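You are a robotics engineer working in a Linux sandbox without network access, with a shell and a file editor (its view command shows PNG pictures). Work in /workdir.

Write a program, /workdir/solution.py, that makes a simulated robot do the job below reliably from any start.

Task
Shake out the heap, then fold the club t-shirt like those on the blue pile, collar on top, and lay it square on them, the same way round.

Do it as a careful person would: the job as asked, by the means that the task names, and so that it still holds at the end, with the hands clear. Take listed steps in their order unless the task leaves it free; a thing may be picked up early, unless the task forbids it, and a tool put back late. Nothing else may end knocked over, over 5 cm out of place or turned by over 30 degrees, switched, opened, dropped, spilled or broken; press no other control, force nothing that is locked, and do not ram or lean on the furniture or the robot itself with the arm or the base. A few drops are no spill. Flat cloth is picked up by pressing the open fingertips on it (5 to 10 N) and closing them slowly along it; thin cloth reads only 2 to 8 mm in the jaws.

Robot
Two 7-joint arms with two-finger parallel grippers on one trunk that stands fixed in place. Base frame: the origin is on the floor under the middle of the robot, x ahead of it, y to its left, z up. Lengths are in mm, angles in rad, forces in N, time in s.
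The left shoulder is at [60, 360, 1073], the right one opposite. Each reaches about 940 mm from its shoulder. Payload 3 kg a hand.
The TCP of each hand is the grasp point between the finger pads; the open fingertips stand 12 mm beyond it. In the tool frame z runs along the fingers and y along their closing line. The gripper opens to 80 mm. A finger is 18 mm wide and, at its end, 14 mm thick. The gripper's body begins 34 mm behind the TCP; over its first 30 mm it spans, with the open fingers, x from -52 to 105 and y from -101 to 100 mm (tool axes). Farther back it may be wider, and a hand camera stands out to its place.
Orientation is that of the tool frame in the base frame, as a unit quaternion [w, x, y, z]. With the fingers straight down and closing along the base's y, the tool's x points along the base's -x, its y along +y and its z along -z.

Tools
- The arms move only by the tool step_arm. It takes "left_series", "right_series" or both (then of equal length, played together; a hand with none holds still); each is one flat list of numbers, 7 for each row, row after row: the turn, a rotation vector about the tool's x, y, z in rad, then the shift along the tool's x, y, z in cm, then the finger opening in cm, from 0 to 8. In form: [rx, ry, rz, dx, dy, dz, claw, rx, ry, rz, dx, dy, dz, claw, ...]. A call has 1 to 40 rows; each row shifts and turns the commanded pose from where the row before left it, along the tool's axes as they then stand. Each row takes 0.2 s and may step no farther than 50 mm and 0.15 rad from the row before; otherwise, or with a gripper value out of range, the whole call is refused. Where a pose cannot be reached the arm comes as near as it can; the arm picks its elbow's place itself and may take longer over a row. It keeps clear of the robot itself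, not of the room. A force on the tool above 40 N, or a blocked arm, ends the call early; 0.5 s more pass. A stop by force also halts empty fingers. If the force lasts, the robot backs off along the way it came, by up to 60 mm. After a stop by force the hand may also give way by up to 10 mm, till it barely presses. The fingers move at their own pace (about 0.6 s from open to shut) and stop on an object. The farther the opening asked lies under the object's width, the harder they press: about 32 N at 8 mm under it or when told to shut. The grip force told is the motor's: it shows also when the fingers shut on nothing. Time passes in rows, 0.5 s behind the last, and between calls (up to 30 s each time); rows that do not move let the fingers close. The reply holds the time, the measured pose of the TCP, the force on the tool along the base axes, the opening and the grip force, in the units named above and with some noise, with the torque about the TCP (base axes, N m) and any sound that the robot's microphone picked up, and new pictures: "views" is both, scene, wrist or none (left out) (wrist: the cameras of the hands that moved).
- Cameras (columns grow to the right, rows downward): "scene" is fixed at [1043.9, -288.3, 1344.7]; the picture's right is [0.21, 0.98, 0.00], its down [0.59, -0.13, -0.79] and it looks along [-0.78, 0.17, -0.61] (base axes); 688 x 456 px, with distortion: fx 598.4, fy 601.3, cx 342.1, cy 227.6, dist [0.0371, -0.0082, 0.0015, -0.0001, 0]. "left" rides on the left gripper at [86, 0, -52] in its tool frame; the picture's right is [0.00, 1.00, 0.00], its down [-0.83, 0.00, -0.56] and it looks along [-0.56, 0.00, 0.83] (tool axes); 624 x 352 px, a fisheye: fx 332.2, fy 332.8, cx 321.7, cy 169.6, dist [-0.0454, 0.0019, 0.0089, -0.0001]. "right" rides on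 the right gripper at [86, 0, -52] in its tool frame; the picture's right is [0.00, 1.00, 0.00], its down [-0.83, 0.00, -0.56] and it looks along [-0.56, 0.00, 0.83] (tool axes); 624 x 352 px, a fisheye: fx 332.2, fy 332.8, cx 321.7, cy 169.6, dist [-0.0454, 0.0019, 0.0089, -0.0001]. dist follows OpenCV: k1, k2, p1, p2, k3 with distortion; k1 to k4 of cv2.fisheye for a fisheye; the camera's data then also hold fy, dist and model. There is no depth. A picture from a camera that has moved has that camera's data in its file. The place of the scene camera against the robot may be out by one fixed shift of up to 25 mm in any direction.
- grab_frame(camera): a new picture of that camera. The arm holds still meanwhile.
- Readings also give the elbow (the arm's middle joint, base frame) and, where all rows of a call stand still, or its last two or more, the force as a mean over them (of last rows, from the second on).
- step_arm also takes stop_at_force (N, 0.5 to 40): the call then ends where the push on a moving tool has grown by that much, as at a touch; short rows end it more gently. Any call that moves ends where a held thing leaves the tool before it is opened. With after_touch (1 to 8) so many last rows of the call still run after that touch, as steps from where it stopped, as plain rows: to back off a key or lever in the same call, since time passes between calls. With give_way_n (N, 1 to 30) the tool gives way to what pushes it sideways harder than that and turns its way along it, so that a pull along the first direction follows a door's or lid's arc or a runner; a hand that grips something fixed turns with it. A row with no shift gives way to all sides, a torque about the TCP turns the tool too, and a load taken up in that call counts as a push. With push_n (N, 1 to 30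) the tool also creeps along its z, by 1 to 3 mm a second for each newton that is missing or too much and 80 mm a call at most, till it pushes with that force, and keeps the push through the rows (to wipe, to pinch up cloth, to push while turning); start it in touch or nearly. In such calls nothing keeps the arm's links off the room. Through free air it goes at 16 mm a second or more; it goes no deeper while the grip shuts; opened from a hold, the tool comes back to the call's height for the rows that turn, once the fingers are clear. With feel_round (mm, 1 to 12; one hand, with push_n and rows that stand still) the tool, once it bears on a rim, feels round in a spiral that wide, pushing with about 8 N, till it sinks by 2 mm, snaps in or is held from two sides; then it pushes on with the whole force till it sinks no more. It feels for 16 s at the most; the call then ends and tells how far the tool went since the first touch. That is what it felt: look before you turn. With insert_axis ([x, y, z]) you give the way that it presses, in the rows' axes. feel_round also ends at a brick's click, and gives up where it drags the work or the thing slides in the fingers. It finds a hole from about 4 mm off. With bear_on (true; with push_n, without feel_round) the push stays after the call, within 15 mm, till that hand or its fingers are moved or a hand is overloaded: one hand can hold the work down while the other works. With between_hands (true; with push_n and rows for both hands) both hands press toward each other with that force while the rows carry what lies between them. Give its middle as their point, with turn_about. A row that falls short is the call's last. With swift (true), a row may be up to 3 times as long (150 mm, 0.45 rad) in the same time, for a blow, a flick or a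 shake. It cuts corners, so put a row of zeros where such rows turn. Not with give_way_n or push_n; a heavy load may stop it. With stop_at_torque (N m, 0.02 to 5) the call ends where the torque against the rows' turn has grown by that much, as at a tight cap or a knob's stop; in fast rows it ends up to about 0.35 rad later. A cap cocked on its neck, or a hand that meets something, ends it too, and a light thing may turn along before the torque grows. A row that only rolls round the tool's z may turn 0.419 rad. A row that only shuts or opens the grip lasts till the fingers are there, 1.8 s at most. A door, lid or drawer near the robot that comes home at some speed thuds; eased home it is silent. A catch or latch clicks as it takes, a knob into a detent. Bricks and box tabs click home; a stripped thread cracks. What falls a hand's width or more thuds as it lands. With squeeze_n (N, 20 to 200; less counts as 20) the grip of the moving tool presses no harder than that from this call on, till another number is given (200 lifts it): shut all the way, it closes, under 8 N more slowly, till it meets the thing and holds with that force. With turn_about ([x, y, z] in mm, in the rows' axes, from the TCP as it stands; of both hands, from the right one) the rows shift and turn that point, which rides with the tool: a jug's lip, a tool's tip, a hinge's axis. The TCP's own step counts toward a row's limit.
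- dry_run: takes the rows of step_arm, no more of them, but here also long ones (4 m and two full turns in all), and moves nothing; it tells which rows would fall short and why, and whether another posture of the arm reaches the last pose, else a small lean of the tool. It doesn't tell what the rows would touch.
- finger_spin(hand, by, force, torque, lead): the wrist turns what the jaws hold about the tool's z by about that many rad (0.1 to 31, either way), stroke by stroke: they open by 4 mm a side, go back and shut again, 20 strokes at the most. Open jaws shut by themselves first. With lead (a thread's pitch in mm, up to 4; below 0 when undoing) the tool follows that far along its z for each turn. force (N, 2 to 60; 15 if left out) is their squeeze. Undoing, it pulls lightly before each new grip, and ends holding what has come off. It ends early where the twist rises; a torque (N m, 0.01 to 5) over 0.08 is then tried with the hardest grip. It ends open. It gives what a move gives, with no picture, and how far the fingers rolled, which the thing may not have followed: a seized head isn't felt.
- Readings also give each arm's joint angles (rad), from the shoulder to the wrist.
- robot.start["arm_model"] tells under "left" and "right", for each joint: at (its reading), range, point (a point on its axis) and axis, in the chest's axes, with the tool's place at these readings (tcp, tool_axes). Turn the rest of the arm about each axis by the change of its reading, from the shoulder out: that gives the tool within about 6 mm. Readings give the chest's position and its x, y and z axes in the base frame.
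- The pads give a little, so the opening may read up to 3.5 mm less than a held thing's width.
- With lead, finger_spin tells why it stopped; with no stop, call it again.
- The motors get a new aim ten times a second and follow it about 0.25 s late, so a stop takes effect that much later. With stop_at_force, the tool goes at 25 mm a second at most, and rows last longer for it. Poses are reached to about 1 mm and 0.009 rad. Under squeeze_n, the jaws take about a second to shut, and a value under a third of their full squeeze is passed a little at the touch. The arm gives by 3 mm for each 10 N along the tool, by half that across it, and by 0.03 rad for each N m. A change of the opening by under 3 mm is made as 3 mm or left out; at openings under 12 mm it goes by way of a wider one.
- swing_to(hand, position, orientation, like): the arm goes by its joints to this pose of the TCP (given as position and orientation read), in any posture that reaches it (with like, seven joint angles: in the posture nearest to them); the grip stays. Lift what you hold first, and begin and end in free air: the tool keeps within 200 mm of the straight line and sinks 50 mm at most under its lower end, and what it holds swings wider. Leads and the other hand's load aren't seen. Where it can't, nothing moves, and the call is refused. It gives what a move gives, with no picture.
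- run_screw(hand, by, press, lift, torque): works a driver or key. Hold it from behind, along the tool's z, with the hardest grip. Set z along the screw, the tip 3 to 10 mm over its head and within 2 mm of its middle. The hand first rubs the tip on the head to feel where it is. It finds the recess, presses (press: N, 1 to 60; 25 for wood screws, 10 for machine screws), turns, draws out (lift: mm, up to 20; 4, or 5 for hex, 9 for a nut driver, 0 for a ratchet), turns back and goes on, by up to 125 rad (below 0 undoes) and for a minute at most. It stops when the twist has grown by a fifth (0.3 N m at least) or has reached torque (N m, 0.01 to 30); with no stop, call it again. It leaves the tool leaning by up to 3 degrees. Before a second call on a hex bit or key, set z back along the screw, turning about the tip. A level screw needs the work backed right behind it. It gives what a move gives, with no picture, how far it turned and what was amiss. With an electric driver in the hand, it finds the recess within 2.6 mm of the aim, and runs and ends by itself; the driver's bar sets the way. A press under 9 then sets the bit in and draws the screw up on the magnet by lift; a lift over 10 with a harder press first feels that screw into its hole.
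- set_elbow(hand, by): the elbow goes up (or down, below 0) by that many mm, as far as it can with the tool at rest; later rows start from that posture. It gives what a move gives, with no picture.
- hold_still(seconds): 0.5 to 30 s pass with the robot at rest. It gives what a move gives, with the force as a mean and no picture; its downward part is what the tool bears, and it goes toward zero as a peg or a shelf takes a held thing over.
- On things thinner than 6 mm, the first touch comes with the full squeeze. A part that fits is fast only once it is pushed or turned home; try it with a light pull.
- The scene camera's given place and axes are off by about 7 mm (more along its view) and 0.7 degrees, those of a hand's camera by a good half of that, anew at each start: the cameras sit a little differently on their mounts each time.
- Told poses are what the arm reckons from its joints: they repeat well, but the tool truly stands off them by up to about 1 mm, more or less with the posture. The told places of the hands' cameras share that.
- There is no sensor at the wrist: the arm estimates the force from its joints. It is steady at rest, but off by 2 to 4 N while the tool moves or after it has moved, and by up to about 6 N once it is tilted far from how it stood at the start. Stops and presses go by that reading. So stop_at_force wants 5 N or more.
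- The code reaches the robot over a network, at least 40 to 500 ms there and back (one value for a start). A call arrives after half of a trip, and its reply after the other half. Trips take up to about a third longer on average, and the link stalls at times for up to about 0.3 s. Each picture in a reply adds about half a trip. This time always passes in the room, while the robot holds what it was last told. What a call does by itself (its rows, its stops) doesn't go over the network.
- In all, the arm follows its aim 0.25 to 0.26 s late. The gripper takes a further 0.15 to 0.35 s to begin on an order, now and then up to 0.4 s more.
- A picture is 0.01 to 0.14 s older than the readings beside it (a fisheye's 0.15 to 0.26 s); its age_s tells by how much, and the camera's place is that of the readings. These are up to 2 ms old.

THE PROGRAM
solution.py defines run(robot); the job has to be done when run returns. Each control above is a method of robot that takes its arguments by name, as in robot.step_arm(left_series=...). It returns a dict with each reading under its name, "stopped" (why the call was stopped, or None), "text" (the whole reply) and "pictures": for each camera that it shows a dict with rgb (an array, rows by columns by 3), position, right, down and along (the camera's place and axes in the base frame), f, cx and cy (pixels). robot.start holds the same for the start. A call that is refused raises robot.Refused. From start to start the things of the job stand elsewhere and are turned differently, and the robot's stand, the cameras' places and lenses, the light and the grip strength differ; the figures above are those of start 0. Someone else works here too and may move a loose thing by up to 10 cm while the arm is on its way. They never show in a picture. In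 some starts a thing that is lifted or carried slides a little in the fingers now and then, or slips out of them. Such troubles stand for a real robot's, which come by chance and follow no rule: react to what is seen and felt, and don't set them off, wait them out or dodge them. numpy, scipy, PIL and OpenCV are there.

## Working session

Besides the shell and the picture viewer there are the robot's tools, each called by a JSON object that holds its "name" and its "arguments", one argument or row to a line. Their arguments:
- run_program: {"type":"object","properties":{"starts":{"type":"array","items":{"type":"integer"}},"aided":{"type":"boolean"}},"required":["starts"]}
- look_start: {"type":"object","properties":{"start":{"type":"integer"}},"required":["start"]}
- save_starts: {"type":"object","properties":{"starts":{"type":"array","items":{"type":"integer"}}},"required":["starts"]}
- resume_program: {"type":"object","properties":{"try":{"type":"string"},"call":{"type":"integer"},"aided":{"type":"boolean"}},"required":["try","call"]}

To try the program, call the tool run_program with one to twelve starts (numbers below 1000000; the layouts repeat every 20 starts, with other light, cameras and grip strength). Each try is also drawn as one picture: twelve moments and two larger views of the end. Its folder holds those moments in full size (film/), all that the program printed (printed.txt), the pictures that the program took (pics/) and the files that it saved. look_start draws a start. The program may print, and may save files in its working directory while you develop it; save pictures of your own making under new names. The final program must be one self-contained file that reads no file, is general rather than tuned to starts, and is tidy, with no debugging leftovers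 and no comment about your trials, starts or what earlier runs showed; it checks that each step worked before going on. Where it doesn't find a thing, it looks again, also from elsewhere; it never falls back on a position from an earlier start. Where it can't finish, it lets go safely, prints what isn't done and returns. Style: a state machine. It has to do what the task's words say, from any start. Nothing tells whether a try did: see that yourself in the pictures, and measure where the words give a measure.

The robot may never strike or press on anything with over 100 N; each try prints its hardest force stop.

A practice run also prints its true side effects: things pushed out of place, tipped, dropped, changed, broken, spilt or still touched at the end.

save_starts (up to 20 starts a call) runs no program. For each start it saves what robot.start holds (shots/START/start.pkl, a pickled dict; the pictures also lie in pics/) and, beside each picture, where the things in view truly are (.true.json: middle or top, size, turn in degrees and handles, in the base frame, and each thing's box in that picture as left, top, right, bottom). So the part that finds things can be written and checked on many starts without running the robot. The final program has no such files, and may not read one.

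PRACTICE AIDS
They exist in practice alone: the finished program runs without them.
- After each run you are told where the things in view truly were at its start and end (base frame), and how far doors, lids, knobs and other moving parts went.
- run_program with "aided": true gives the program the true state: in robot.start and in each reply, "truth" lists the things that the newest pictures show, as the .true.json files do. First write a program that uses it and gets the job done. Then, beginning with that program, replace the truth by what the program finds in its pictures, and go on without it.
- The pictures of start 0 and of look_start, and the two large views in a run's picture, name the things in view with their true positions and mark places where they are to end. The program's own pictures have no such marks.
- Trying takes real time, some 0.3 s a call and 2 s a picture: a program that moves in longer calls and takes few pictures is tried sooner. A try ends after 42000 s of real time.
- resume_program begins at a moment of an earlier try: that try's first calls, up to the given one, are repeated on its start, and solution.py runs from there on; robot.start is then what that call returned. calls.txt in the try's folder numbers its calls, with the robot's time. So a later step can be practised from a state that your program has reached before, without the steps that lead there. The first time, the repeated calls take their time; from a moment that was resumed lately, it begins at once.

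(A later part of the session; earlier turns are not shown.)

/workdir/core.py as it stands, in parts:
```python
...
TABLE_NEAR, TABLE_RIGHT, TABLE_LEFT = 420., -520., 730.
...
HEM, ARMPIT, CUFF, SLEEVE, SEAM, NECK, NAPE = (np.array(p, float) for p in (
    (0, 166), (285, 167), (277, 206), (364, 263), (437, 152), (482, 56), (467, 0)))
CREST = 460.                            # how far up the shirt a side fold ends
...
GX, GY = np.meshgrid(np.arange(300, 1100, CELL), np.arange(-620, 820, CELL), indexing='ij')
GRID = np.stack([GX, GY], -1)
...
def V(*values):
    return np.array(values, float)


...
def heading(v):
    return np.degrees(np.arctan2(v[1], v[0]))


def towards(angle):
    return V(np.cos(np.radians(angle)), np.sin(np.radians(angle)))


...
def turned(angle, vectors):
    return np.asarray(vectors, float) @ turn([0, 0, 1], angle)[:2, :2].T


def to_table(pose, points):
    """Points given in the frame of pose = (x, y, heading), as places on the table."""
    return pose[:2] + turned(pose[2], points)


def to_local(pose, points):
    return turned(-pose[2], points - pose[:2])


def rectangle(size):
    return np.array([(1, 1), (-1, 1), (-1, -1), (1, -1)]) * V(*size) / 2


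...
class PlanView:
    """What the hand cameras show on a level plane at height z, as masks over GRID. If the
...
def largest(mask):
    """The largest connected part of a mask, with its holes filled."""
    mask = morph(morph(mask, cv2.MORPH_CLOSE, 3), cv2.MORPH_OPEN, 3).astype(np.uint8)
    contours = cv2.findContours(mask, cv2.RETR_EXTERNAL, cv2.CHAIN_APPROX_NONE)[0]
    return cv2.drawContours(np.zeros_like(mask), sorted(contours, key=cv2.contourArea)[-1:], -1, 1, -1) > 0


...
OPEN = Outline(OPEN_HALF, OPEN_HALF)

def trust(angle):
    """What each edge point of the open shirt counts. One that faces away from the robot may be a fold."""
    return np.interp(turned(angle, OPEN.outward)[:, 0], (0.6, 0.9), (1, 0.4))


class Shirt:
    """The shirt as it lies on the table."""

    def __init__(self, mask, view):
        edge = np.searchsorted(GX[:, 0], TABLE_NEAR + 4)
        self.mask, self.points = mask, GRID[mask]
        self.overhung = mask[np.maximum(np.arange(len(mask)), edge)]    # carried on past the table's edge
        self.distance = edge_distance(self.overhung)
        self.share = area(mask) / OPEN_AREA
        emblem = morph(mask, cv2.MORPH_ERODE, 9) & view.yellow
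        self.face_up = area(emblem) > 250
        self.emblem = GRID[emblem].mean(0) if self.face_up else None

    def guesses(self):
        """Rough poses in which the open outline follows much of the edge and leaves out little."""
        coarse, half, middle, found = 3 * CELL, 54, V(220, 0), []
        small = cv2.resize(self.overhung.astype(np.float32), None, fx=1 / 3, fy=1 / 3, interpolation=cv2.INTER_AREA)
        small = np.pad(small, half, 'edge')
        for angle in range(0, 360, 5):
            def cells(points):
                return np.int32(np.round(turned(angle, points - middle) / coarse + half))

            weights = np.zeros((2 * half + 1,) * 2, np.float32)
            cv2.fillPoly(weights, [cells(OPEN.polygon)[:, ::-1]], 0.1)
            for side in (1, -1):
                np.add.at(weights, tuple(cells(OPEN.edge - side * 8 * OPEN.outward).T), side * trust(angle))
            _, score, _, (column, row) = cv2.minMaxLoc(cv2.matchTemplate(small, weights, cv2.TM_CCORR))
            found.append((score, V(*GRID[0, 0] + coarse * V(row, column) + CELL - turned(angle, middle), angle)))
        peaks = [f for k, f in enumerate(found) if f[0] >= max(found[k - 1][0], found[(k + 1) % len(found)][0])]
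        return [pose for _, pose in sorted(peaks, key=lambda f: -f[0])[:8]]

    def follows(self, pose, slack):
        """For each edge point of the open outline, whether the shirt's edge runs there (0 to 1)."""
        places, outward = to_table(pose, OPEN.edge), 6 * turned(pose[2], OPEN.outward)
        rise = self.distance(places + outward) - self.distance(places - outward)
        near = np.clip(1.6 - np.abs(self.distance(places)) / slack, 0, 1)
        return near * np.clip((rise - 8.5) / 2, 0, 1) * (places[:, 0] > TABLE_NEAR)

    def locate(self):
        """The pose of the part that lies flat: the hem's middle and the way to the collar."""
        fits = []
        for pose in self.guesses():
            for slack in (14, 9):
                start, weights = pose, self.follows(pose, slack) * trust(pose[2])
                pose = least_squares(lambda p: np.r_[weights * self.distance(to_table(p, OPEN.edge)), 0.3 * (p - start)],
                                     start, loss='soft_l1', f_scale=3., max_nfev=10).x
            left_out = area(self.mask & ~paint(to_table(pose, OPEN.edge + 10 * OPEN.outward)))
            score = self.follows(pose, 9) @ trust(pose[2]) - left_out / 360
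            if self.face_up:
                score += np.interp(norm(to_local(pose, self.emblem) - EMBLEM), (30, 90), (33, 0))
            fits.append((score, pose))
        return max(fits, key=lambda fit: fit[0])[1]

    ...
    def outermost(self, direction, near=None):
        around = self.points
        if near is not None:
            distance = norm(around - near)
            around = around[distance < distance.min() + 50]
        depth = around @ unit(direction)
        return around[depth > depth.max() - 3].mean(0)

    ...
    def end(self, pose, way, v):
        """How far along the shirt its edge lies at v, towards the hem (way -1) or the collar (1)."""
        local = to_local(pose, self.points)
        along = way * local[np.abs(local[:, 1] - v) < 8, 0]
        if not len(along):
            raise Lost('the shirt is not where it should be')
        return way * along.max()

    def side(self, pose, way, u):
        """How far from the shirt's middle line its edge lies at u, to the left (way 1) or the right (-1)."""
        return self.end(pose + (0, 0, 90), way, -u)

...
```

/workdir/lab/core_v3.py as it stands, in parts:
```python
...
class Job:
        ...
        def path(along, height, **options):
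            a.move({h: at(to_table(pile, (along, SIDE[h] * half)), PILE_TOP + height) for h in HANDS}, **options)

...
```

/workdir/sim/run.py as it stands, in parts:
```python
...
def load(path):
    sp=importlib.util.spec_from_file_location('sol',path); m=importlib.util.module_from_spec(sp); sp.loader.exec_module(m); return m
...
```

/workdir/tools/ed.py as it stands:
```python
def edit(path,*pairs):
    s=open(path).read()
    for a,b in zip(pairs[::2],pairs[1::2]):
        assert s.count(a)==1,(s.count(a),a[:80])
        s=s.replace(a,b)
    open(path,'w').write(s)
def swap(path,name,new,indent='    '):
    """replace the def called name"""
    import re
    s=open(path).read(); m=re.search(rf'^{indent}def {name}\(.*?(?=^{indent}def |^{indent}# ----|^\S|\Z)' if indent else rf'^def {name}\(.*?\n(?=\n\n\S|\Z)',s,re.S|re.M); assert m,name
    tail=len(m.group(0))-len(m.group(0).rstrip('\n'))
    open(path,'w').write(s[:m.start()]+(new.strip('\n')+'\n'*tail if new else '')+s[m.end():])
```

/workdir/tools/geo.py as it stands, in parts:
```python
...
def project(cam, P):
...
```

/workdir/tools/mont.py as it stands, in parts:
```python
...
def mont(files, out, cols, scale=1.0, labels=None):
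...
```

View /workdir/view/a.png

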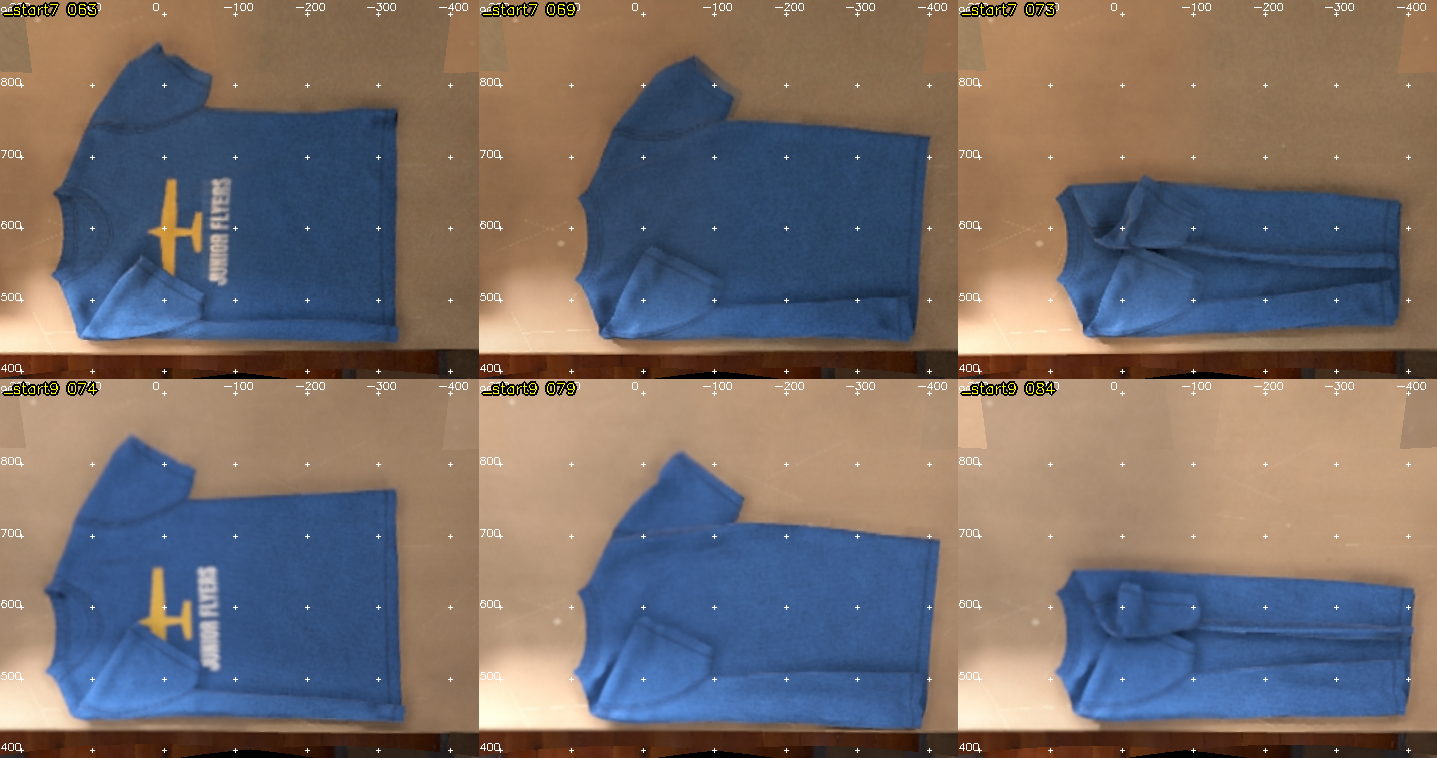

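```bash
cd /workdir; cat runs/020_start9/printed.txt | cut -c1-250; ls runs/020_start9; cat runs/020_start9/pics/108_left.true.json 2>/dev/null | head -c 2500; ls shots/0; python3 -c "
import json;print(json.dumps(json.load(open('shots/9/pics/000_scene.true.json')))[:3000])"
```

```text
[ 542.74645105 -396.40370231   88.80750785]
 #1 told n18 286+6.9 l[628,48,775]e3 g3.1 q0.3,-0.3,0.6 r[466,53,777]e2 g3.7 q-0.5,-0.9,0.1 
   T  hand 11,-252,-21 hem 6,-681,-34 -41,-678,-48 slv -29,-281,-44 8,-276,-33 nape -52,-239,-43 mid -46,-430,-47 box 63,-680,-50 28,-237,-32 -167,-266,-35 -114,-689,-46 top -11.0 0.48
 #2 told n14 291+2.2 l[633,-98,1245]e2 g3.1 q0.4,-0.2,1.3 r[466,-94,1244]e1 g3.7 q-0.4,-0.8,1.0 
   T  hand 35,-396,448 hem -33,-429,6 -45,-440,22 slv -144,-455,360 69,-420,331 nape -27,-385,426 mid -42,-414,259 box 64,-426,319 54,-381,440 -149,-418,444 -144,-455,360 top 458.0 0.09
 #3 told n15 296+1.6 l[703,375,1263]e2 g3.1 q-0.0,0.0,1.7 r[678,211,1264]e1 g3.4 q-0.7,0.6,0.8 
   T  hand 39,82,467 hem 65,-7,29 101,-21,45 slv 85,-99,384 66,105,351 nape 19,20,448 mid 52,-3,280 box 102,-84,43 66,105,351 26,101,457 37,-102,464 top 476.0 0.09
 #4 told n14 301+2.2 l[498,401,1047]e1 g3.1 q0.0,0.0,1.0 r[474,239,1047]e1 g3.4 q-0.6,0.6,0.8 
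   T  hand -168,80,251 hem 55,-16,10 64,-38,9 slv -119,-97,163 -133,108,139 nape -189,18,233 mid -105,-4,100 box 57,-109,10 82,39,13 -182,99,241 -176,-100,237 top 260.0 0.27
 #5 told n14 305+1.5 l[743,366,831]e2 g3.1 q0.0,-0.0,0.8 r[719,205,832]e1 g3.7 q-0.5,0.8,0.4 
   T  hand 80,79,34 hem 72,-2,3 63,-38,1 slv 24,-85,8 9,77,5 nape 67,15,36 mid 1,-8,16 box 90,-98,20 79,97,31 -103,87,8 -104,-91,13 top 46.0 0.22
 #6 told n1 307+2.0 l[743,366,832]e2 g43.9 q0.0,-0.0,0.8 r[720,205,832]e1 g43.2 q-0.5,0.8,0.4 
   T  hand 80,79,35 hem 73,-4,2 62,-38,1 slv 12,-80,14 9,76,5 nape 50,12,35 mid -3,-6,16 box 82,-100,14 68,96,12 -103,87,8 -97,-99,21 top 51.0 0.22
 #7 told n4 309+1.4 l[743,366,931]e1 g43.9 q0.0,-0.0,1.0 r[720,204,931]e2 g43.5 q-0.6,0.8,0.5 
   T  hand 80,79,135 hem 73,-4,3 62,-38,2 slv 14,-81,12 9,78,5 nape 120,14,22 mid -1,-7,16 box 109,-92,17 108,89,29 -103,87,8 -97,-99,21 top 54.0 0.25
== lay_on_pile -> check_result t309 r787
 #8 look n16 314+1.6 l[559,298,1212]e1 g79.9 q0.2,0.0,1.7 r[509,-190,1212]e1 g79.6 q-1.0,-0.2,1.6 
  swing right [ 0.19 -0.13  0.13  1.82  0.08  1.63  0.32]
  board [650. 299.  -8.] []
   T laid hand -93,-14,416 hem 73,-4,3 62,-38,2 slv 14,-81,12 9,78,5 nape 120,16,2 mid 0,-7,16 box 110,-93,14 117,94,20 -103,87,8 -97,-99,21 top 50.0 0.26
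 #10 run n18 322+1.0 l[604,302,886]e2 g79.9 q0.2,-0.1,0.6 r[400,-370,1120]e1 g79.6 q-0.1,-0.0,1.2 
   T pat hand -49,-4,90 hem 73,-4,3 62,-38,2 slv 14,-81,12 9,78,5 nape 120,16,3 mid 0,-7,15 box 110,-93,11 117,94,19 -104,87,8 -97,-98,22 top 45.0 0.26
 #11 run n8 325+1.3 l[557,365,885]e2 g59.8 q0.2,-0.0,0.6 
   T pat hand -104,52,89 hem 73,-4,3 62,-38,2 slv 14,-81,12 9,78,5 nape 120,16,3 mid 0,-7,15 box 110,-93,11 117,94,19 -104,86,7 -97,-98,22 top 45.0 0.26
 #12 run n9 328+1.3 l[542,256,886]e1 g59.8 q0.2,-0.1,0.6 
   T pat hand -104,-58,90 hem 73,-4,3 62,-38,2 slv 14,-81,12 9,78,5 nape 120,16,3 mid 0,-7,15 box 110,-93,11 117,94,19 -107,83,16 -99,-97,15 top 45.0 0.26
 #13 closeups n15 333+1.6 l[650,254,1035]e2 g79.9 q0.3,-0.6,1.4 r[400,-370,1120]e1 g79.6 q-0.1,-0.0,1.2 
 #14 closeups n25 339+1.4 l[639,97,928]e2 g79.9 q-0.7,-0.0,1.2 
 #15 closeups n15 343+1.1 l[514,296,964]e2 g79.9 q-0.9,-0.5,0.5 
   T end hand -137,-22,168 hem 73,-4,3 62,-38,2 slv 14,-81,12 9,78,5 nape 120,16,3 mid 0,-7,15 box 110,-93,11 117,94,19 -107,83,16 -99,-97,15 top 45.0 0.26
calls.txt
film
film.png
pics
printed.txt
solution.py
pics
start.pkl
{"time_s": 0.0, "things": [{"name": "club t-shirt", "centre": [639.0, -200.0, 775.0], "corners": [[611.0, -300.0, 746.0], [736.0, -266.0, 750.0], [677.0, -115.0, 750.0], [530.0, -133.0, 744.0]], "top_z": 868.0, "own_corners": [[558.0, -196.0, 742.0], [634.0, -177.0, 741.0], [655.0, -298.0, 741.0], [578.0, -127.0, 743.0]], "lies_open": 0.17, "neck": [730.0, -253.0, 741.0], "box": [225, 340, 398, 457]}, {"name": "folded club t-shirt", "centre": [651.0, 132.0, 786.0], "size": [215.0, 244.0, 21.0], "yaw": -113.0, "tilt": 0, "foot_top_z": [776.0, 796.0], "box": [491, 269, 692, 445]}, {"name": "folded club t-shirt", "centre": [650.0, 140.0, 765.0], "size": [215.0, 244.0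, 21.0], "yaw": -116.0, "tilt": 0, "foot_top_z": [753.0, 777.0], "box": [494, 354, 687, 452]}, {"name": "shirt board", "centre": [649.0, 134.0, 747.0], "size": [260.0, 300.0, 15.0], "yaw": -115.0, "tilt": 0, "foot_top_z": [740.0, 755.0], "box": [463, 265, 692, 459]}, {"name": "parts box", "centre": [452.0, -683.0, 1012.0], "size": [110.0, 70.0, 35.0], "yaw": -178.0, "tilt": 0, "foot_top_z": [995.0, 1030.0]}, {"name": "parts box", "centre": [461.0, -677.0, 972.0], "size": [130.0, 80.0, 45.0], "yaw": -177.0, "tilt": 0, "foot_top_z": [950.0, 995.0]}, {"name": "parts box", "centre": [685.0, -681.0, 1050.0], "size": [90.0, 80.0, 60.0], "yaw": -178.0, "tilt": 0, "foot_top_z": [1020.0, 1080.0]}, {"name": "parts box", "centre": [689.0, -678.0, 1002.0], "size": [110.0, 70.0, 35.0], "yaw": -179.0, "tilt": 0, "foot_top_z": [985.0, 1020.0]}, {"name": "parts box", "centre": [682.0, -684.0, 967.0], "size": [110.0, 70.0, 35.0], "yaw": -180.0, "tilt": 0, "foot_top_z": [950.0, 985.0]}]}
```

```bash
cd /workdir; cat lab/real_holds.py; cat tools/geo.py; ls lab sim
```

```text
import sys; sys.path[:0]=['/workdir','/workdir/lab']
from pat import *
_w=m.within
def w(e,l): print('    check',np.round(e).astype(int),l); return _w(e,l)
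m.within=w
for run,ns in (('runs/011_start1',(38,46,62,69,77,85,98,105,112,119)),('runs/011_start4',(33,42,60))):
    for n in ns:
        s=shirt(run,n); p=s.locate(); print(run[-6:],n,p.round(),s.face_up,round(s.share,2)); print('    open',s.lies_open(p))
        for h in sorted(s.holds(p),key=lambda h:h.cost)[:3]: print('     ',round(h.cost),h.part,'away' if h.away else 'back',h.hem_hand,{k:v.round().tolist() for k,v in h.places.items()},[k for k in m.HANDS if m.passes_over(k,h.places)])
import numpy as np, cv2, json, pickle
def project(cam, P):
    P=np.asarray(P,float); d=P-np.asarray(cam['position'])
    x=d@np.asarray(cam['right']); y=d@np.asarray(cam['down']); z=d@np.asarray(cam['along'])
    k=cam['dist']
    if cam['model']=='fisheye':
        r=np.hypot(x,y)+1e-9; th=np.arctan2(r,z); t2=th*th
        s=th*(1+t2*(k[0]+t2*(k[1]+t2*(k[2]+t2*k[3]))))/r
        u,v=x*s,y*s; ok=th<1.25
    else:
        zz=np.maximum(z,1e-3); a,b=x/zz,y/zz; r2=a*a+b*b; g=1+r2*(k[0]+r2*(k[1]+r2*k[4]))
        u=a*g+2*k[2]*a*b+k[3]*(r2+2*a*a); v=b*g+k[2]*(r2+2*b*b)+2*k[3]*a*b; ok=(z>1)&(r2<1.2)
    U=np.where(ok,cam['f']*u+cam['cx'],-1e4); V=np.where(ok,cam['fy']*v+cam['cy'],-1e4)
    return np.stack([U,V],-1)
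def ortho(cam,z=740,x0=250,x1=1150,y0=-700,y1=800,s=2.0):
    # picture: up = +x, left = +y
    xs=np.arange(x1,x0,-s); ys=np.arange(y1,y0,-s)
    X,Y=np.meshgrid(xs,ys,indexing='ij')
    uv=project(cam,np.stack([X,Y,np.full_like(X,z)],-1)).astype(np.float32)
    return cv2.remap(np.ascontiguousarray(cam['rgb'][...,::-1]),uv[...,0],uv[...,1],cv2.INTER_LINEAR)
def grid(im,x1=1150,y1=800,s=2.0,step=100):
    im=im.copy()
    for x in range(0,1500,step):
        r=int((x1-x)/s)
        if 0<=r<im.shape[0]:
            cv2.putText(im,str(x),(0,r),0,0.35,(255,255,255),1)
            for y in range(-1000,1000,step):
                c=int((y1-y)/s); cv2.drawMarker(im,(c,r),(255,255,255),0,5,1)
    for y in range(-1000,1000,step):
        c=int((y1-y)/s); cv2.putText(im,str(y),(c-12,10),0,0.35,(255,255,255),1)
    return im
def load(png):
    cam=json.load(open(png[:-4]+'.json')); cam['rgb']=cv2.imread(png)[...,::-1].copy(); return cam
lab:
b1.py
b10.py
back.py
bias.py
cal.py
cal2.py
ck.py
core_v3.py
core_v4a.py
core_v4b.py
core_v5.py
core_v6.py
core_v7.py
core_v8a.py
core_v8b.py
core_v9.py
core_v9b.py
dry.py
dummy.py
e1.py
e2.py
e3.py
e4.py
e5.py
e6.py
elb.py
est.py
fin.py
fin_variants.py
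fold_far_side_12.npy
fold_far_side_16.npy
fold_hem_12.npy
fold_hem_16.npy
lab.py
masks.py
mk6.py
mk7.py
mk8.py
mk9.py
one0.npy
one1.npy
pat.py
pile.py
plan.py
push.py
real_holds.py
run010.py
samples.py
seq.py
strip12.npy
strip18.npy
strip8_4.0_105.0_85.0_-1.npy
strip8_4.0_105.0_85.0_1.npy
strip8_6.0_105.0_92.0_-1.npy
strip8_6.0_105.0_92.0_1.npy
strip_6.0_101.0_86.0_-1.npy
strip_6.0_101.0_86.0_1.npy
strip_6.0_103.0_98.0_-1.npy
strip_6.0_103.0_98.0_1.npy
strip_8.0_101.0_86.0_1.npy
strip_8.0_96.0_80.0_-1.npy
xfer.py
zk.py

sim:
cloth.py
fake.py
heaps
jit.py
kin.py
run.py
```

```bash
cd /workdir; cat lab/pat.py | head -30; cat > lab/mid.py <<'E'
import sys; sys.path[:0]=['/workdir','/workdir/tools']
from geo import *; from mont import mont; import core as m
def shirt(run,n,z=745):
    v=m.PlanView([load(f'/workdir/runs/{run}/pics/{n:03d}_{h}.png') for h in m.HANDS],z,m.V(575,400,0)); return m.Shirt(m.largest(v.blue),v)
if __name__=='__main__':
  for run,ns in (('017_start7',(37,46,54,63,69,73)),('017_start9',(47,55,65,74,79,84))):
    for n in ns:
        s=shirt(run,n); p=s.locate()
        tips=[s.outermost(m.turned(p[2],(1,.2*k)),m.to_table(p,m.NECK*(1,k))) for k in (1,-1)]
        L=lambda q:m.to_local(p,q).round().tolist()
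        try: print(run,n,p.round(),'up' if s.face_up else 'dn','tips',*map(L,tips),'emb',s.face_up and L(s.emblem),'far',[round(s.side(p,-1,u)) for u in (20,100,200,250,410,440)],'near',[round(s.side(p,1,u)) for u in (20,100,200,300,400,430)],'hem',[round(s.end(p,-1,v)) for v in (-80,0,80)],'nape',round(s.end(p,1,0)))
        except Exception as e: print(run,n,e)
E
python3 lab/mid.py
```

```text
import sys; sys.path[:0]=['/workdir','/workdir/tools']
import core as m, numpy as np, cv2, geo
def shirt(run,n,z=745):
    C=[geo.load(f'{run}/pics/{n:03d}_{h}.png') for h in ('left','right')]
    v=m.PlanView(C,z); mask=m.largest(v.blue&(m.GY<250)); return m.Shirt(mask,v)
if __name__=='__main__':
    S=2; im=np.full((620*S,640*S,3),255,np.uint8)
    px=lambda p: np.int32(np.c_[320-p[:,1],560-p[:,0]]*S)
    for u in range(0,520,20): cv2.line(im,(0,(560-u)*S),(640*S,(560-u)*S),(225,)*3 if u%100 else (160,)*3); cv2.putText(im,str(u),(0,(560-u)*S),0,.4,0)
    for v in range(-300,301,20): cv2.line(im,((320-v)*S,0),((320-v)*S,620*S),(225,)*3 if v%100 else (160,)*3); cv2.putText(im,str(v),((320-v)*S-10,12),0,.35,0)
    for n,col in ((85,(255,0,0)),(112,(0,160,0)),(119,(0,0,255)),(69,(200,0,200)),(77,(0,160,200)),(89,(120,120,0))):
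        s=shirt('runs/011_start1',n); pose=s.locate()
        P=m.to_local(pose,m.GRID[s.mask&~m.morph(s.mask,cv2.MORPH_ERODE,3)])
        hem=np.median([s.end(pose,-1,v) for v in (-90,-60,0,60,90)]); P[:,0]-=hem
        print(n,pose.round(),'hem',hem.round(),'nape',round(s.end(pose,1,0)-hem),'emblem',s.face_up and (m.to_local(pose,s.emblem)-(hem,0)).round())
        for p in px(P): cv2.circle(im,tuple(p.tolist()),1,col,-1)
    cv2.polylines(im,[px(m.OPEN.polygon)],True,(0,0,0),1); cv2.imwrite('view/a.png',im)
017_start7 37 [ 914. -310.  132.] dn tips [481.0, 58.0] [483.0, -44.0] emb False far [138, 78, -27, -78, -218, -144] near [163, 164, 164, 224, 222, 179] hem [252, 174, 97] nape 478
017_start7 46 the shirt is not where it should be
017_start7 54 [ 594. -331.   90.] dn tips [474.0, 75.0] [475.0, -38.0] emb False far [-156, -158, -160, -160, -199, -143] near [178, 158, 150, 147, 147, 145] hem [15, 9, 1] nape 465
017_start7 63 [ 608. -323.   90.] up tips [475.0, 77.0] [472.0, -39.0] emb [314.0, 9.0] far [-155, -151, -150, -150, -173, -121] near [165, 165, 162, 156, 161, 161] hem [1, 3, 2] nape 463
017_start7 69 [ 565. -389.   87.] dn tips [477.0, 61.0] [479.0, -53.0] emb False far [-163, -168, -171, -171, -203, -157] near [122, 120, 126, 129, 134, 135] hem [3, 5, 5] nape 466
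017_start7 73 the shirt is not where it should be
017_start9 47 [ 699. -292.  105.] up tips [482.0, 46.0] [471.0, -67.0] emb [317.0, -2.0] far [-162, -163, -170, -175, -205, -140] near [-137, 156, 166, 208, 185, 177] hem [40, 46, 56] nape 469
017_start9 55 [ 607. -330.   90.] dn tips [465.0, 101.0] [469.0, -10.0] emb False far [-125, -129, -130, -131, -164, -102] near [179, 167, 164, 165, 166, 164] hem [5, 0, -2] nape 471
017_start9 65 [ 576. -330.   95.] dn tips [477.0, 52.0] [474.0, -62.0] emb False far [-155, -159, -168, -172, -202, -152] near [143, 133, 121, 110, 104, 102] hem [3, 2, 2] nape 463
017_start9 74 [ 585. -322.   92.] up tips [480.0, 61.0] [477.0, -54.0] emb [319.0, -20.0] far [-178, -174, -173, -171, -197, -150] near [139, 134, 129, 126, 127, 126] hem [3, 3, 4] nape 466
017_start9 79 [ 529. -393.   86.] dn tips [481.0, 53.0] [482.0, -56.0] emb False far [-165, -168, -171, -170, -202, -160] near [95, 99, 102, 107, 118, 117] hem [1, 1, -1] nape 469
017_start9 84 the shirt is not where it should be
```

```bash
cd /workdir; cp core.py lab/core_v9c.py; python3 - <<'E'
import sys; sys.path.insert(0,'tools')
from ed import *
edit('core.py',
'''(0, 166), (285, 167), (277, 206)''','''(0, 168), (285, 170), (277, 206)''',
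'''def trust(angle):
    """What each edge point of the open shirt counts. One that faces away from the robot may be a fold."""
    return np.interp(turned(angle, OPEN.outward)[:, 0], (0.6, 0.9), (1, 0.4))


''','',
'''    """The shirt as it lies on the table."""

    def __init__(self, mask, view):
        edge = np.searchsorted(GX[:, 0], TABLE_NEAR + 4)
        self.mask, self.points = mask, GRID[mask]
''','''    """The shirt as it lies on the table, laid away from the robot (way 1) or towards it (-1)."""

    def __init__(self, mask, view, way=1):
        edge = np.searchsorted(GX[:, 0], TABLE_NEAR + 4)
        self.mask, self.points, self.way = mask, GRID[mask], way
''',
'''    def guesses(self):''','''    def trust(self, angle):
        """What each edge point of the open outline counts. The edge that was held may be a fold."""
        return np.interp(self.way * turned(angle, OPEN.outward)[:, 0], (0.6, 0.9), (1, 0.4 if self.way > 0 else 0.1))

    def guesses(self):''',
'side * trust(angle))','side * self.trust(angle))',
'self.follows(pose, slack) * trust(pose[2])','self.follows(pose, slack) * self.trust(pose[2])',
'self.follows(pose, 9) @ trust(pose[2])','self.follows(pose, 9) @ self.trust(pose[2])')
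E
cat > lab/mid.py <<'E'
import sys; sys.path[:0]=['/workdir','/workdir/tools']
from geo import *; from mont import mont; import core as m
def shirt(run,n,z=745,way=1):
    v=m.PlanView([load(f'/workdir/runs/{run}/pics/{n:03d}_{h}.png') for h in m.HANDS],z,m.V(575,400,0)); return m.Shirt(m.largest(v.blue&(m.GY<260)),v,way)
if __name__=='__main__':
  for run,ns in (('017_start7',(46,-54,-63,-69)),('017_start9',(47,-55,-65,-74,-79)),('011_start1',(69,77,85,112,119,-69,-77,-85,-112,-119))):
    for n in ns:
        s=shirt(run,abs(n),way=np.sign(n)); p=s.locate()
        tips=[s.outermost(m.turned(p[2],(1,.2*k)),m.to_table(p,m.NECK*(1,k))) for k in (1,-1)]
        L=lambda q:m.to_local(p,q).round().astype(int).tolist()
        print(run,n,p.round(),'up' if s.face_up else 'dn','tips',*map(L,tips),'emb',s.face_up and L(s.emblem),end=' ')
        k=1 if m.towards(p[2]+90)[0]<0 else -1
        try: print('far',[round(s.side(p,-k,u)) for u in (20,100,200,250,410,440)],'near',[round(s.side(p,k,u)) for u in (20,200,400)],'hem',[round(s.end(p,-1,v)) for v in (-80,0,80)],'nape',round(s.end(p,1,0)))
        except Exception as e: print(e)
E
python3 lab/mid.py
```

```text
017_start7 46 [ 728. -299.  106.] up tips [480, 56] [479, -57] emb [314, 6] the shirt is not where it should be
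017_start7 -54 [ 584. -329.   90.] dn tips [472, 66] [473, -47] emb False far [-166, -167, -169, -169, -208, -152] near [168, 141, 138] hem [12, 5, -1] nape 463
017_start7 -63 [ 592. -328.   90.] up tips [481, 56] [476, -59] emb [319, -10] far [-172, -168, -168, -168, -199, -149] near [148, 144, 139] hem [5, 8, 8] nape 466
017_start7 -69 [ 562. -388.   86.] dn tips [475, 64] [479, -51] emb False far [-165, -169, -171, -171, -201, -159] near [120, 125, 136] hem [3, 3, 2] nape 465
017_start9 47 [ 700. -292.  105.] up tips [482, 49] [472, -63] emb [318, 1] far [-161, -161, -167, -173, -202, -141] near [-139, 168, 188] hem [41, 46, 56] nape 468
017_start9 -55 [ 566. -333.   89.] dn tips [467, 65] [473, -46] emb False far [-166, -169, -169, -170, -211, -154] near [138, 125, 129] hem [6, 3, -4] nape 459
017_start9 -65 [ 567. -330.   93.] dn tips [475, 56] [475, -58] emb False far [-163, -167, -171, -173, -207, -159] near [135, 117, 106] hem [4, 2, -1] nape 463
017_start9 -74 [ 592. -323.   92.] up tips [483, 62] [478, -52] emb [320, -18] far [-172, -169, -169, -168, -196, -149] near [145, 133, 129] hem [3, 5, 6] nape 468
017_start9 -79 [ 528. -393.   86.] dn tips [481, 53] [482, -56] emb False far [-166, -169, -172, -170, -202, -160] near [94, 102, 118] hem [1, 1, -1] nape 469
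011_start1 69 [ 658. -280.   91.] dn tips [449, 94] [449, -21] emb False far [-169, -166, -170, -179, -113, -62] near [165, 172, 207] hem [-1, 4, 5] nape 446
011_start1 77 [ 709. -266.   85.] up tips [470, 53] [477, -61] emb [311, 23] far [-144, -136, -127, -134, -126, -110] near [168, 168, 219] hem [5, 5, 1] nape 462
011_start1 85 [ 601. -325.   90.] up tips [480, 58] [482, -56] emb [319, 2] far [-155, -159, -160, -160, -194, -158] near [167, 168, 162] hem [7, 3, -1] nape 467
011_start1 112 [ 602. -318.   91.] up tips [480, 51] [481, -62] emb [317, -4] far [-162, -167, -170, -171, -210, -168] near [176, 174, 158] hem [-1, 0, 1] nape 466
011_start1 119 [ 712. -278.   93.] up tips [477, 50] [480, -64] emb [319, -9] far [-151, -147, -156, -158, -173, -165] near [169, 169, 238] hem [2, 0, 0] nape 467
011_start1 -69 [ 652. -278.   90.] dn tips [446, 95] [447, -20] emb False far [-174, -170, -172, -181, -111, -57] near [160, 170, 201] hem [-2, 2, 2] nape 444
011_start1 -77 [ 710. -265.   85.] up tips [469, 55] [477, -59] emb [310, 25] far [-143, -135, -125, -132, -124, -108] near [169, 169, 221] hem [5, 5, 1] nape 461
011_start1 -85 [ 591. -324.   89.] up tips [479, 53] [482, -61] emb [318, -5] far [-165, -168, -168, -168, -202, -168] near [158, 160, 156] hem [7, 2, -3] nape 464
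011_start1 -112 [ 602. -319.   90.] up tips [480, 54] [481, -59] emb [317, -2] far [-162, -166, -169, -169, -208, -166] near [176, 175, 160] hem [0, 0, 1] nape 467
011_start1 -119 [ 695. -279.   92.] up tips [477, 40] [482, -73] emb [319, -20] far [-168, -162, -169, -171, -183, -174] near [152, 155, 222] hem [2, 0, -3] nape 467
```

```bash
cd /workdir; cat > lab/mid2.py <<'E'
from mid import *
for run,ns in (('017_start7',(69,73,76,81)),('017_start9',(79,84,86,91))):
    s=shirt(run,ns[0],way=-1); p=s.locate()
    for n in ns[:2]:
        s=shirt(run,n,745 if n==ns[0] else 747)
        tips=[s.outermost(m.turned(p[2],(1,.2*k)),m.to_table(p,m.NECK*(1,k))) for k in (1,-1)]
        q=m.V(*p[:2],m.heading(np.mean(tips,0)-p[:2])); print(run,n,q.round(1),np.round(tips).tolist())
        U=(15,60,100,150,200,250,300,350,400,425,445)
        print('  far ',[round(s.side(q,-1,u)) for u in U]); print('  near',[round(s.side(q,1,u)) for u in U],'ends',[round(s.end(q,1,v)) for v in (-90,-70,0,70,90,110)],[round(s.end(q,-1,v)) for v in (-70,0,70)])
E
cd lab; python3 mid2.py; cd ..; sed -n 72,82p runs/017_start7/printed.txt | cut -c1-200;  sed -n 83,93p runs/017_start9/printed.txt | cut -c1-200
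```

```text
017_start7 69 [ 562.3 -387.6   87.2] [[528.0, 91.0], [643.0, 87.0]]
  far  [-165, -167, -171, -173, -174, -174, -227, -253, -215, -180, -151]
  near [119, 118, 118, 120, 123, 125, 125, 130, 130, 131, 130] ends [462, 473, 464, 471, 460, 451] [3, 3, 2]
017_start7 73 [ 562.3 -387.6   87.3] [[528.0, 87.0], [641.0, 87.0]]
  far  [-75, -77, -81, -81, -79, -80, -80, -81, -77, -76, -73]
  near [95, 100, 103, 108, 114, 118, 121, 125, 127, 129, 115] ends [378, 473, 462, 469, 454, 445] [5, 3, 0]
017_start9 79 [ 527.8 -393.    85.5] [[511.0, 91.0], [620.0, 83.0]]
  far  [-166, -166, -169, -171, -171, -170, -223, -253, -212, -182, -148]
  near [94, 97, 99, 98, 102, 104, 108, 114, 120, 119, 117] ends [465, 475, 469, 477, 468, 460] [2, 1, -1]
017_start9 84 [ 527.8 -393.    85.7] [[509.0, 85.0], [618.0, 79.0]]
  far  [-98, -100, -100, -100, -98, -96, -95, -93, -93, -91, -90]
  near [74, 79, 82, 86, 91, 97, 103, 109, 114, 114, 111] ends [463, 471, 464, 470, 460, 451] [4, 2, 0]
 #45 pinch n17 212+6.7 l[737,95,775]e4 g2.7 q0.3,-0.4,0.8 r[714,-307,773]e2 g3.0 q0.1,-0.1,0.6 
 #46 put_down n30 219+0.8 l[472,44,765]e2 g2.7 q0.5,-0.1,0.8 r[471,-361,763]e2 g3.0 q0.1,-0.0,0.7 
== fold_first_side -> fold_other_side t219 r3693
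 #47 look n17 224+1.6 l[540,31,1213]e1 g79.9 q0.5,0.0,1.7 r[539,-230,1212]e1 g79.9 q0.1,0.1,1.6 
  own [[720,-397,742],[503,-371,746],[570,9,748],[812,-42,745],[590,87,742]] 0.81
  check fold_other_side False [2, 29, 24, 9, 6, 4, 2] (14, 22, 20, 20, 22, 22, 26)
 #48 pinch n18 231+2.9 l[779,-8,776]e4 g3.0 q0.3,-0.4,0.7 r[712,-378,773]e2 g3.2 q-0.1,0.1,0.6 
 #49 put_down n11 234+0.8 l[602,0,772]e3 g3.0 q0.4,-0.4,0.7 r[583,-372,771]e2 g3.2 q-0.1,0.1,0.4 
== fold_other_side -> bring_pile t234 r3987
 #50 look n18 238+1.2 l[539,31,1213]e1 g79.9 q0.5,0.0,1.7 r[539,-230,1212]e1 g79.7 q0.0,0.1,1.6 
  swing right [-0.03 -0.08  0.26  1.77  0.06  1.64  0.23]
 #52 pinch n17 227+3.0 l[698,112,774]e2 g3.7 q0.3,-0.3,0.7 r[688,-300,774]e1 g3.4 q-0.1,0.1,0.6 
 #53 put_down n30 234+1.0 l[471,49,764]e2 g3.4 q0.5,-0.1,0.8 r[470,-367,764]e0 g3.4 q-0.1,0.1,0.7 
== fold_first_side -> fold_other_side t234 r4182
 #54 look n17 239+1.3 l[539,31,1212]e1 g79.9 q0.5,0.0,1.7 r[539,-230,1212]e0 g79.9 q-0.0,0.0,1.6 
  swing right [ 0.04 -0.08  0.2   1.76  0.06  1.64  0.23]
  own [[688,-405,742],[509,-380,747],[582,11,748],[813,-38,744],[568,83,742]] 0.77
  check fold_other_side True [3, 1, 6, 10, 2, 3, 1] (14, 22, 20, 20, 22, 22, 26)
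 #56 pinch n18 248+3.3 l[767,-32,776]e2 g3.4 q0.3,-0.4,0.7 r[677,-388,774]e0 g3.1 q0.0,-0.0,0.5 
 #57 put_down n11 251+0.8 l[591,-20,772]e2 g3.4 q0.4,-0.4,0.7 r[595,-383,771]e1 g3.1 q0.0,-0.0,0.4 
== fold_other_side -> bring_pile t251 r4402
 #58 look n18 256+1.3 l[538,31,1213]e2 g79.9 q0.5,0.0,1.7 r[539,-230,1212]e1 g79.9 q0.2,0.1,1.6 
```

```bash
cd /workdir; python3 - <<'E'
import sys; sys.path[:0]=['/workdir/tools','/workdir']
from geo import *; from mont import mont; import core as m
ims=[];names=[]
def one(run,n,p,z):
    pose=np.array(p,float); c=load(f'/workdir/runs/{run}/pics/{n}_left.png')
    s=.7; U,W=np.meshgrid(np.arange(170,-170,-s),np.arange(150,-150,-s),indexing='ij'); P=m.to_table(pose,np.dstack([U,W]))
    uv=project(c,np.dstack([P,np.full_like(U,z)])).astype(np.float32); im=cv2.remap(np.ascontiguousarray(c["rgb"][...,::-1]),uv[...,0],uv[...,1],cv2.INTER_CUBIC); im=np.uint8(255*(im/255)**.6)
    cv2.rectangle(im,(int((150-107.5)/s),int((170-122)/s)),(int((150+107.5)/s),int((170+122)/s)),(0,0,255),1); ims.append(im); names.append(f'{run}:{n} z{z}')
one('020_start9','106',(653,299,-8),815); one('020_start9','101',(653,299,-8),815); one('017_start9','091',(653,299,-8),794)
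mont(ims,'/workdir/view/b.png',3,1,names)
a=cv2.imread('view/b.png'); b=np.concatenate([cv2.resize(cv2.imread(f'runs/020_start9/pics/{n}_left.png')[::-1,::-1],(a.shape[1]//2,int(a.shape[1]//2*352/624))) for n in (107,108)],1)
cv2.imwrite('view/a.png',np.concatenate([a[:,:b.shape[1]],np.uint8(255*(b/255)**.7)]))
E
```

```text
(no output)
```

View /workdir/view/a.png

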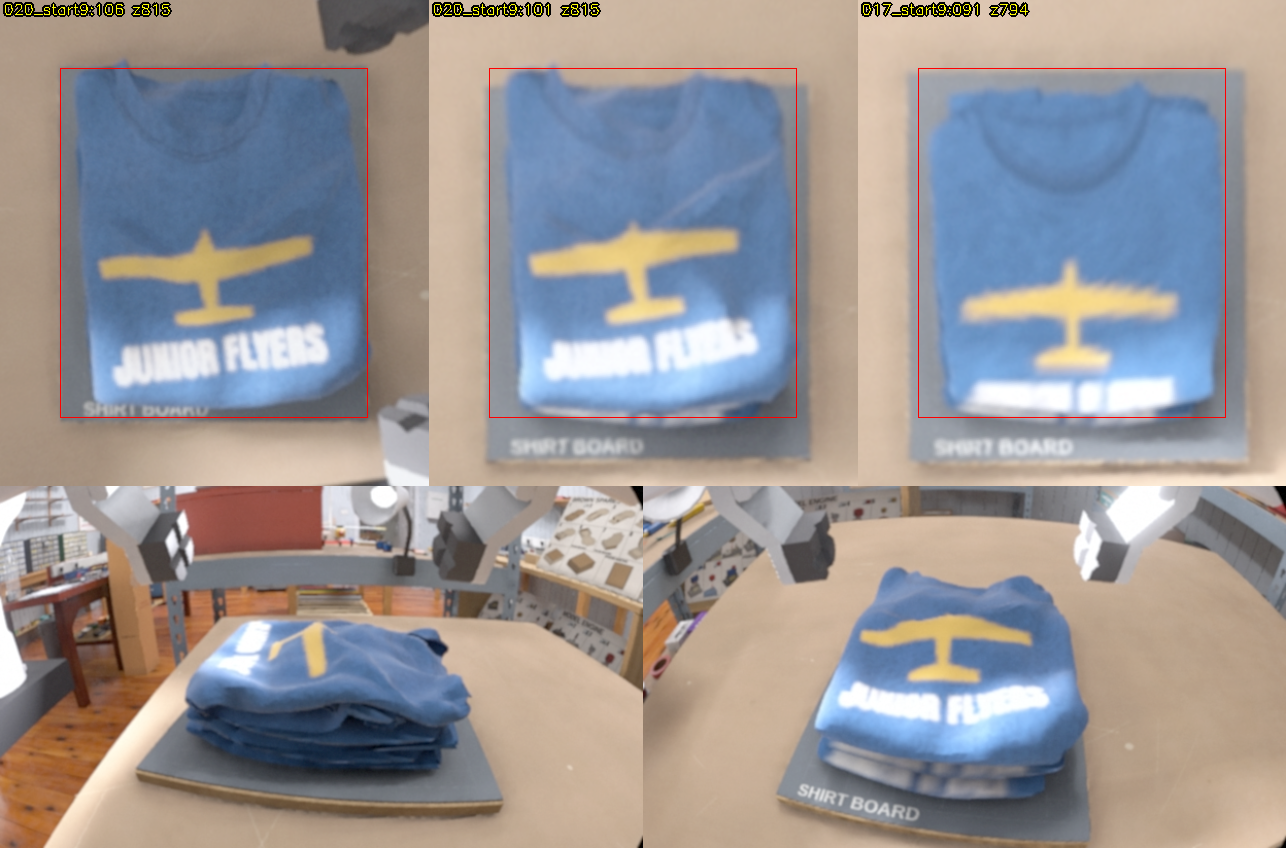

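```bash
cd /workdir; grep -l set_elbow runs/*/solution.py runs/*/calls.txt lab/*.py sim/*.py tools/*.py 2>/dev/null; cat lab/elb.py; cat lab/dummy.py; cat sim/kin.py | head -120
```

```text
runs/014_start4/solution.py
runs/015_start4/solution.py
runs/014_start4/calls.txt
runs/015_start4/calls.txt
import sys; sys.path[:0]=['/workdir/sim','/workdir']
from kin import *; from scipy.optimize import least_squares
A=ARMS['right']
def solve(p,q3,q5,q6):
    f=lambda x:A.fk([x[0],x[1],q3,x[2],q5,q6,0])[0]-p
    x=least_squares(f,[0,0,1.9]).x; q=[x[0],x[1],q3,x[2],q5,q6,0]; P=A.fk(q)[2]; return np.round(q,2),P[3].round(),P[4].round(),A.balls(q)[:,1].min().round()
for n,*a in [('blocked',[454,-374,1120],-.55,-.3,1.2),('free',[480,-382,1130],-.56,-.3,1.3),('free',[480,-337,1130],-.5,-.3,1.2),('blocked',[482,-228,1070],-.8,-.4,1.1),('free',[510,-189,1214],-.4,0,1.6),('free',[531,-374,891],-.6,.1,.6),('lift',[462,-95,1246],-.1,-.6,1.0),('lift',[470,-100,1249],-.1,-.3,.9),('usual',[480,-391,1130],0,0,1.2),('usual',[410,-391,1105],0,0,1.2),('usual',[410,-391,1105],-.2,0,1.2),('rest',[400,-370,1120],-.3,0,1.3),('swing',[540,-230,1213],-.6,0,1.6)]:
    print(n,a,*solve(np.array(a[0]),*a[1:]))
"""kinematics only robot: every shut hand holds"""
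import sys,pickle; sys.path[:0]=['/workdir/sim','/workdir']
from kin import *; import numpy as np
from scipy.spatial.transform import Rotation as Rot
import fake
class Dummy:
    Refused=fake.Refused
    def __init__(s):
        d=pickle.load(open('/workdir/shots/0/start.pkl','rb')); s.H={}; s.t=0; s.log=[]
        for h in ARMS:
            a=s.H[h]=fake.Hand(); a.q=np.array(d[h+'_joint angles']); a.cmd=(np.array(d[h+'_position']),np.diag([-1.,1,-1])); a.got=a.cmd; a.g=80
        s.start=s.reply()
    plan=fake.Fake.plan
    def reply(s):
        r={'stopped':None,'text':'','t':s.t,'pictures':{'left':None,'right':None}}
        for h,a in s.H.items(): q=Rot.from_matrix(a.got[1]).as_quat(); r.update({h+'_position':a.got[0].tolist(),h+'_orientation':q[[3,0,1,2]].tolist(),h+'_finger_gap':max(a.g,3.5),h+'_joint angles':a.q.tolist()})
        return r
    def step_arm(s,**kw):
        P=s.plan(kw); n=len(next(iter(P.values()))); cl=[]; ep=0; ymin=0; low=1e9
        for k in range(n):
            for h in P:
                a=s.H[h]; a.got,a.g,a.q,_,e,er=P[h][k][:6]; a.cmd=a.got; ep=max(ep,e+100*er); b=ARMS[h].balls(a.q); ymin=min(ymin,(b[:,1]-b[:,3]).min())
                p,R=a.got; low=min(low,*((p+R@c)[2] for c in([0,100,-34],[0,-100,-34],[105,0,-34],[-52,0,-34])))
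            cl.append(clearance(s.H['left'].q,s.H['right'].q))
        s.t+=n*.2+.6; s.log.append(f'[n{n} cl{min(cl):.0f}@{np.argmin(cl)}'+(f' SHORT{ep:.0f}' if ep>4 else '')+(f' Y{ymin:.0f}' if ymin<-530 else '')+(f' LOW{low:.0f}' if low<765 else '')+']'); return s.reply()
    def swing_to(s,hand,position,orientation,like):
        a=s.H[hand]; w,x,y,z=orientation; R=Rot.from_quat([x,y,z,w]).as_matrix(); p=np.array(position); a.q,e,_=ARMS[hand].ik(np.array(like),p,R,80); a.cmd=a.got=(p,R); return s.reply()
import numpy as np, pickle
from scipy.spatial.transform import Rotation as Rot
MODEL=pickle.load(open('/workdir/shots/0/start.pkl','rb'))['arm_model']; CHEST=np.array([0,0,1073.])
def rodr(a,t):
    K=np.array([[0,-a[2],a[1]],[a[2],0,-a[0]],[-a[1],a[0],0]]); return np.eye(3)+np.sin(t)*K+(1-np.cos(t))*K@K
class Arm:
    def __init__(s,h):
        m=MODEL[h]; s.at=np.array(m['at']); s.P=np.array(m['point'])+CHEST; s.ax=np.array(m['axis']); s.ax/=np.linalg.norm(s.ax,axis=1)[:,None]
        s.tcp=np.array(m['tcp'])+CHEST; s.R0=Rot.from_matrix(np.array(m['tool_axes']).T).as_matrix(); s.lo,s.hi=np.array(m['range']).T
    def fk(s,q):
        R=np.eye(3); t=np.zeros(3); P=np.empty((7,3)); A=np.empty((7,3))
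        for i in range(7):
            P[i]=R@s.P[i]+t; A[i]=R@s.ax[i]; Q=rodr(A[i],q[i]-s.at[i]); R=Q@R; t=Q@(t-P[i])+P[i]
        return R@s.tcp+t,R@s.R0,P,A
    def ik(s,q,p,R,n=25):
        q=np.array(q,float)
        for it in range(n):
            p0,R0,P,A=s.fk(q); e=np.r_[(p-p0)/300,Rot.from_matrix(R@R0.T).as_rotvec()]
            if np.abs(e).max()<5e-4 and it: break
            J=np.r_[np.cross(A,p0-P).T/300,A.T]; w=np.clip(np.minimum(q-s.lo,s.hi-q)/.25,.05,1); Jw=J*w
            Ji=w[:,None]*(Jw.T@np.linalg.inv(Jw@Jw.T+2e-3*np.eye(6))); g=np.zeros(7)
            if it==0: g[2]=-.08*q[2]; g+=.5*(np.maximum(s.lo+.3-q,0)-np.maximum(q-s.hi+.3,0))
            dq=Ji@e+g-Ji@(J@g); q=np.clip(q+dq*min(1,.3/np.abs(dq).max()),s.lo,s.hi); q[3]=max(q[3],.5)
        p0,R0,P,A=s.fk(q); return q,np.linalg.norm(p-p0),Rot.from_matrix(R@R0.T).magnitude()
    def balls(s,q):
        p,R,P,A=s.fk(q); B=[]
        for a,b,r in((P[0],P[2],65),(P[2],P[3],65),(P[3],P[4],60),(P[4],P[6]-R[:,2]*0,55),(p-R[:,2]*280,p-R[:,2]*120,50)):
            B+=[np.r_[a+(b-a)*u,r] for u in np.linspace(0,1,6)]
        B+=[np.r_[p+R@[0,y,-66],34] for y in(-68,-34,0,34,68)]+[np.r_[p+R@[80,0,-58],28],np.r_[p+R@[45,0,-66],30],np.r_[p+R@[0,0,-12],22]]
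        return np.array(B)
ARMS={h:Arm(h) for h in('left','right')}
def clearance(ql,qr):
    a,b=ARMS['left'].balls(ql),ARMS['right'].balls(qr); w=[p-200*R[:,2] for p,R,_,_ in(ARMS['left'].fk(ql),ARMS['right'].fk(qr))]
    return min((np.linalg.norm(a[:,None,:3]-b[None,:,:3],axis=2)-a[:,3,None]-b[:,3]).min(),np.linalg.norm(w[0]-w[1])-220)
```

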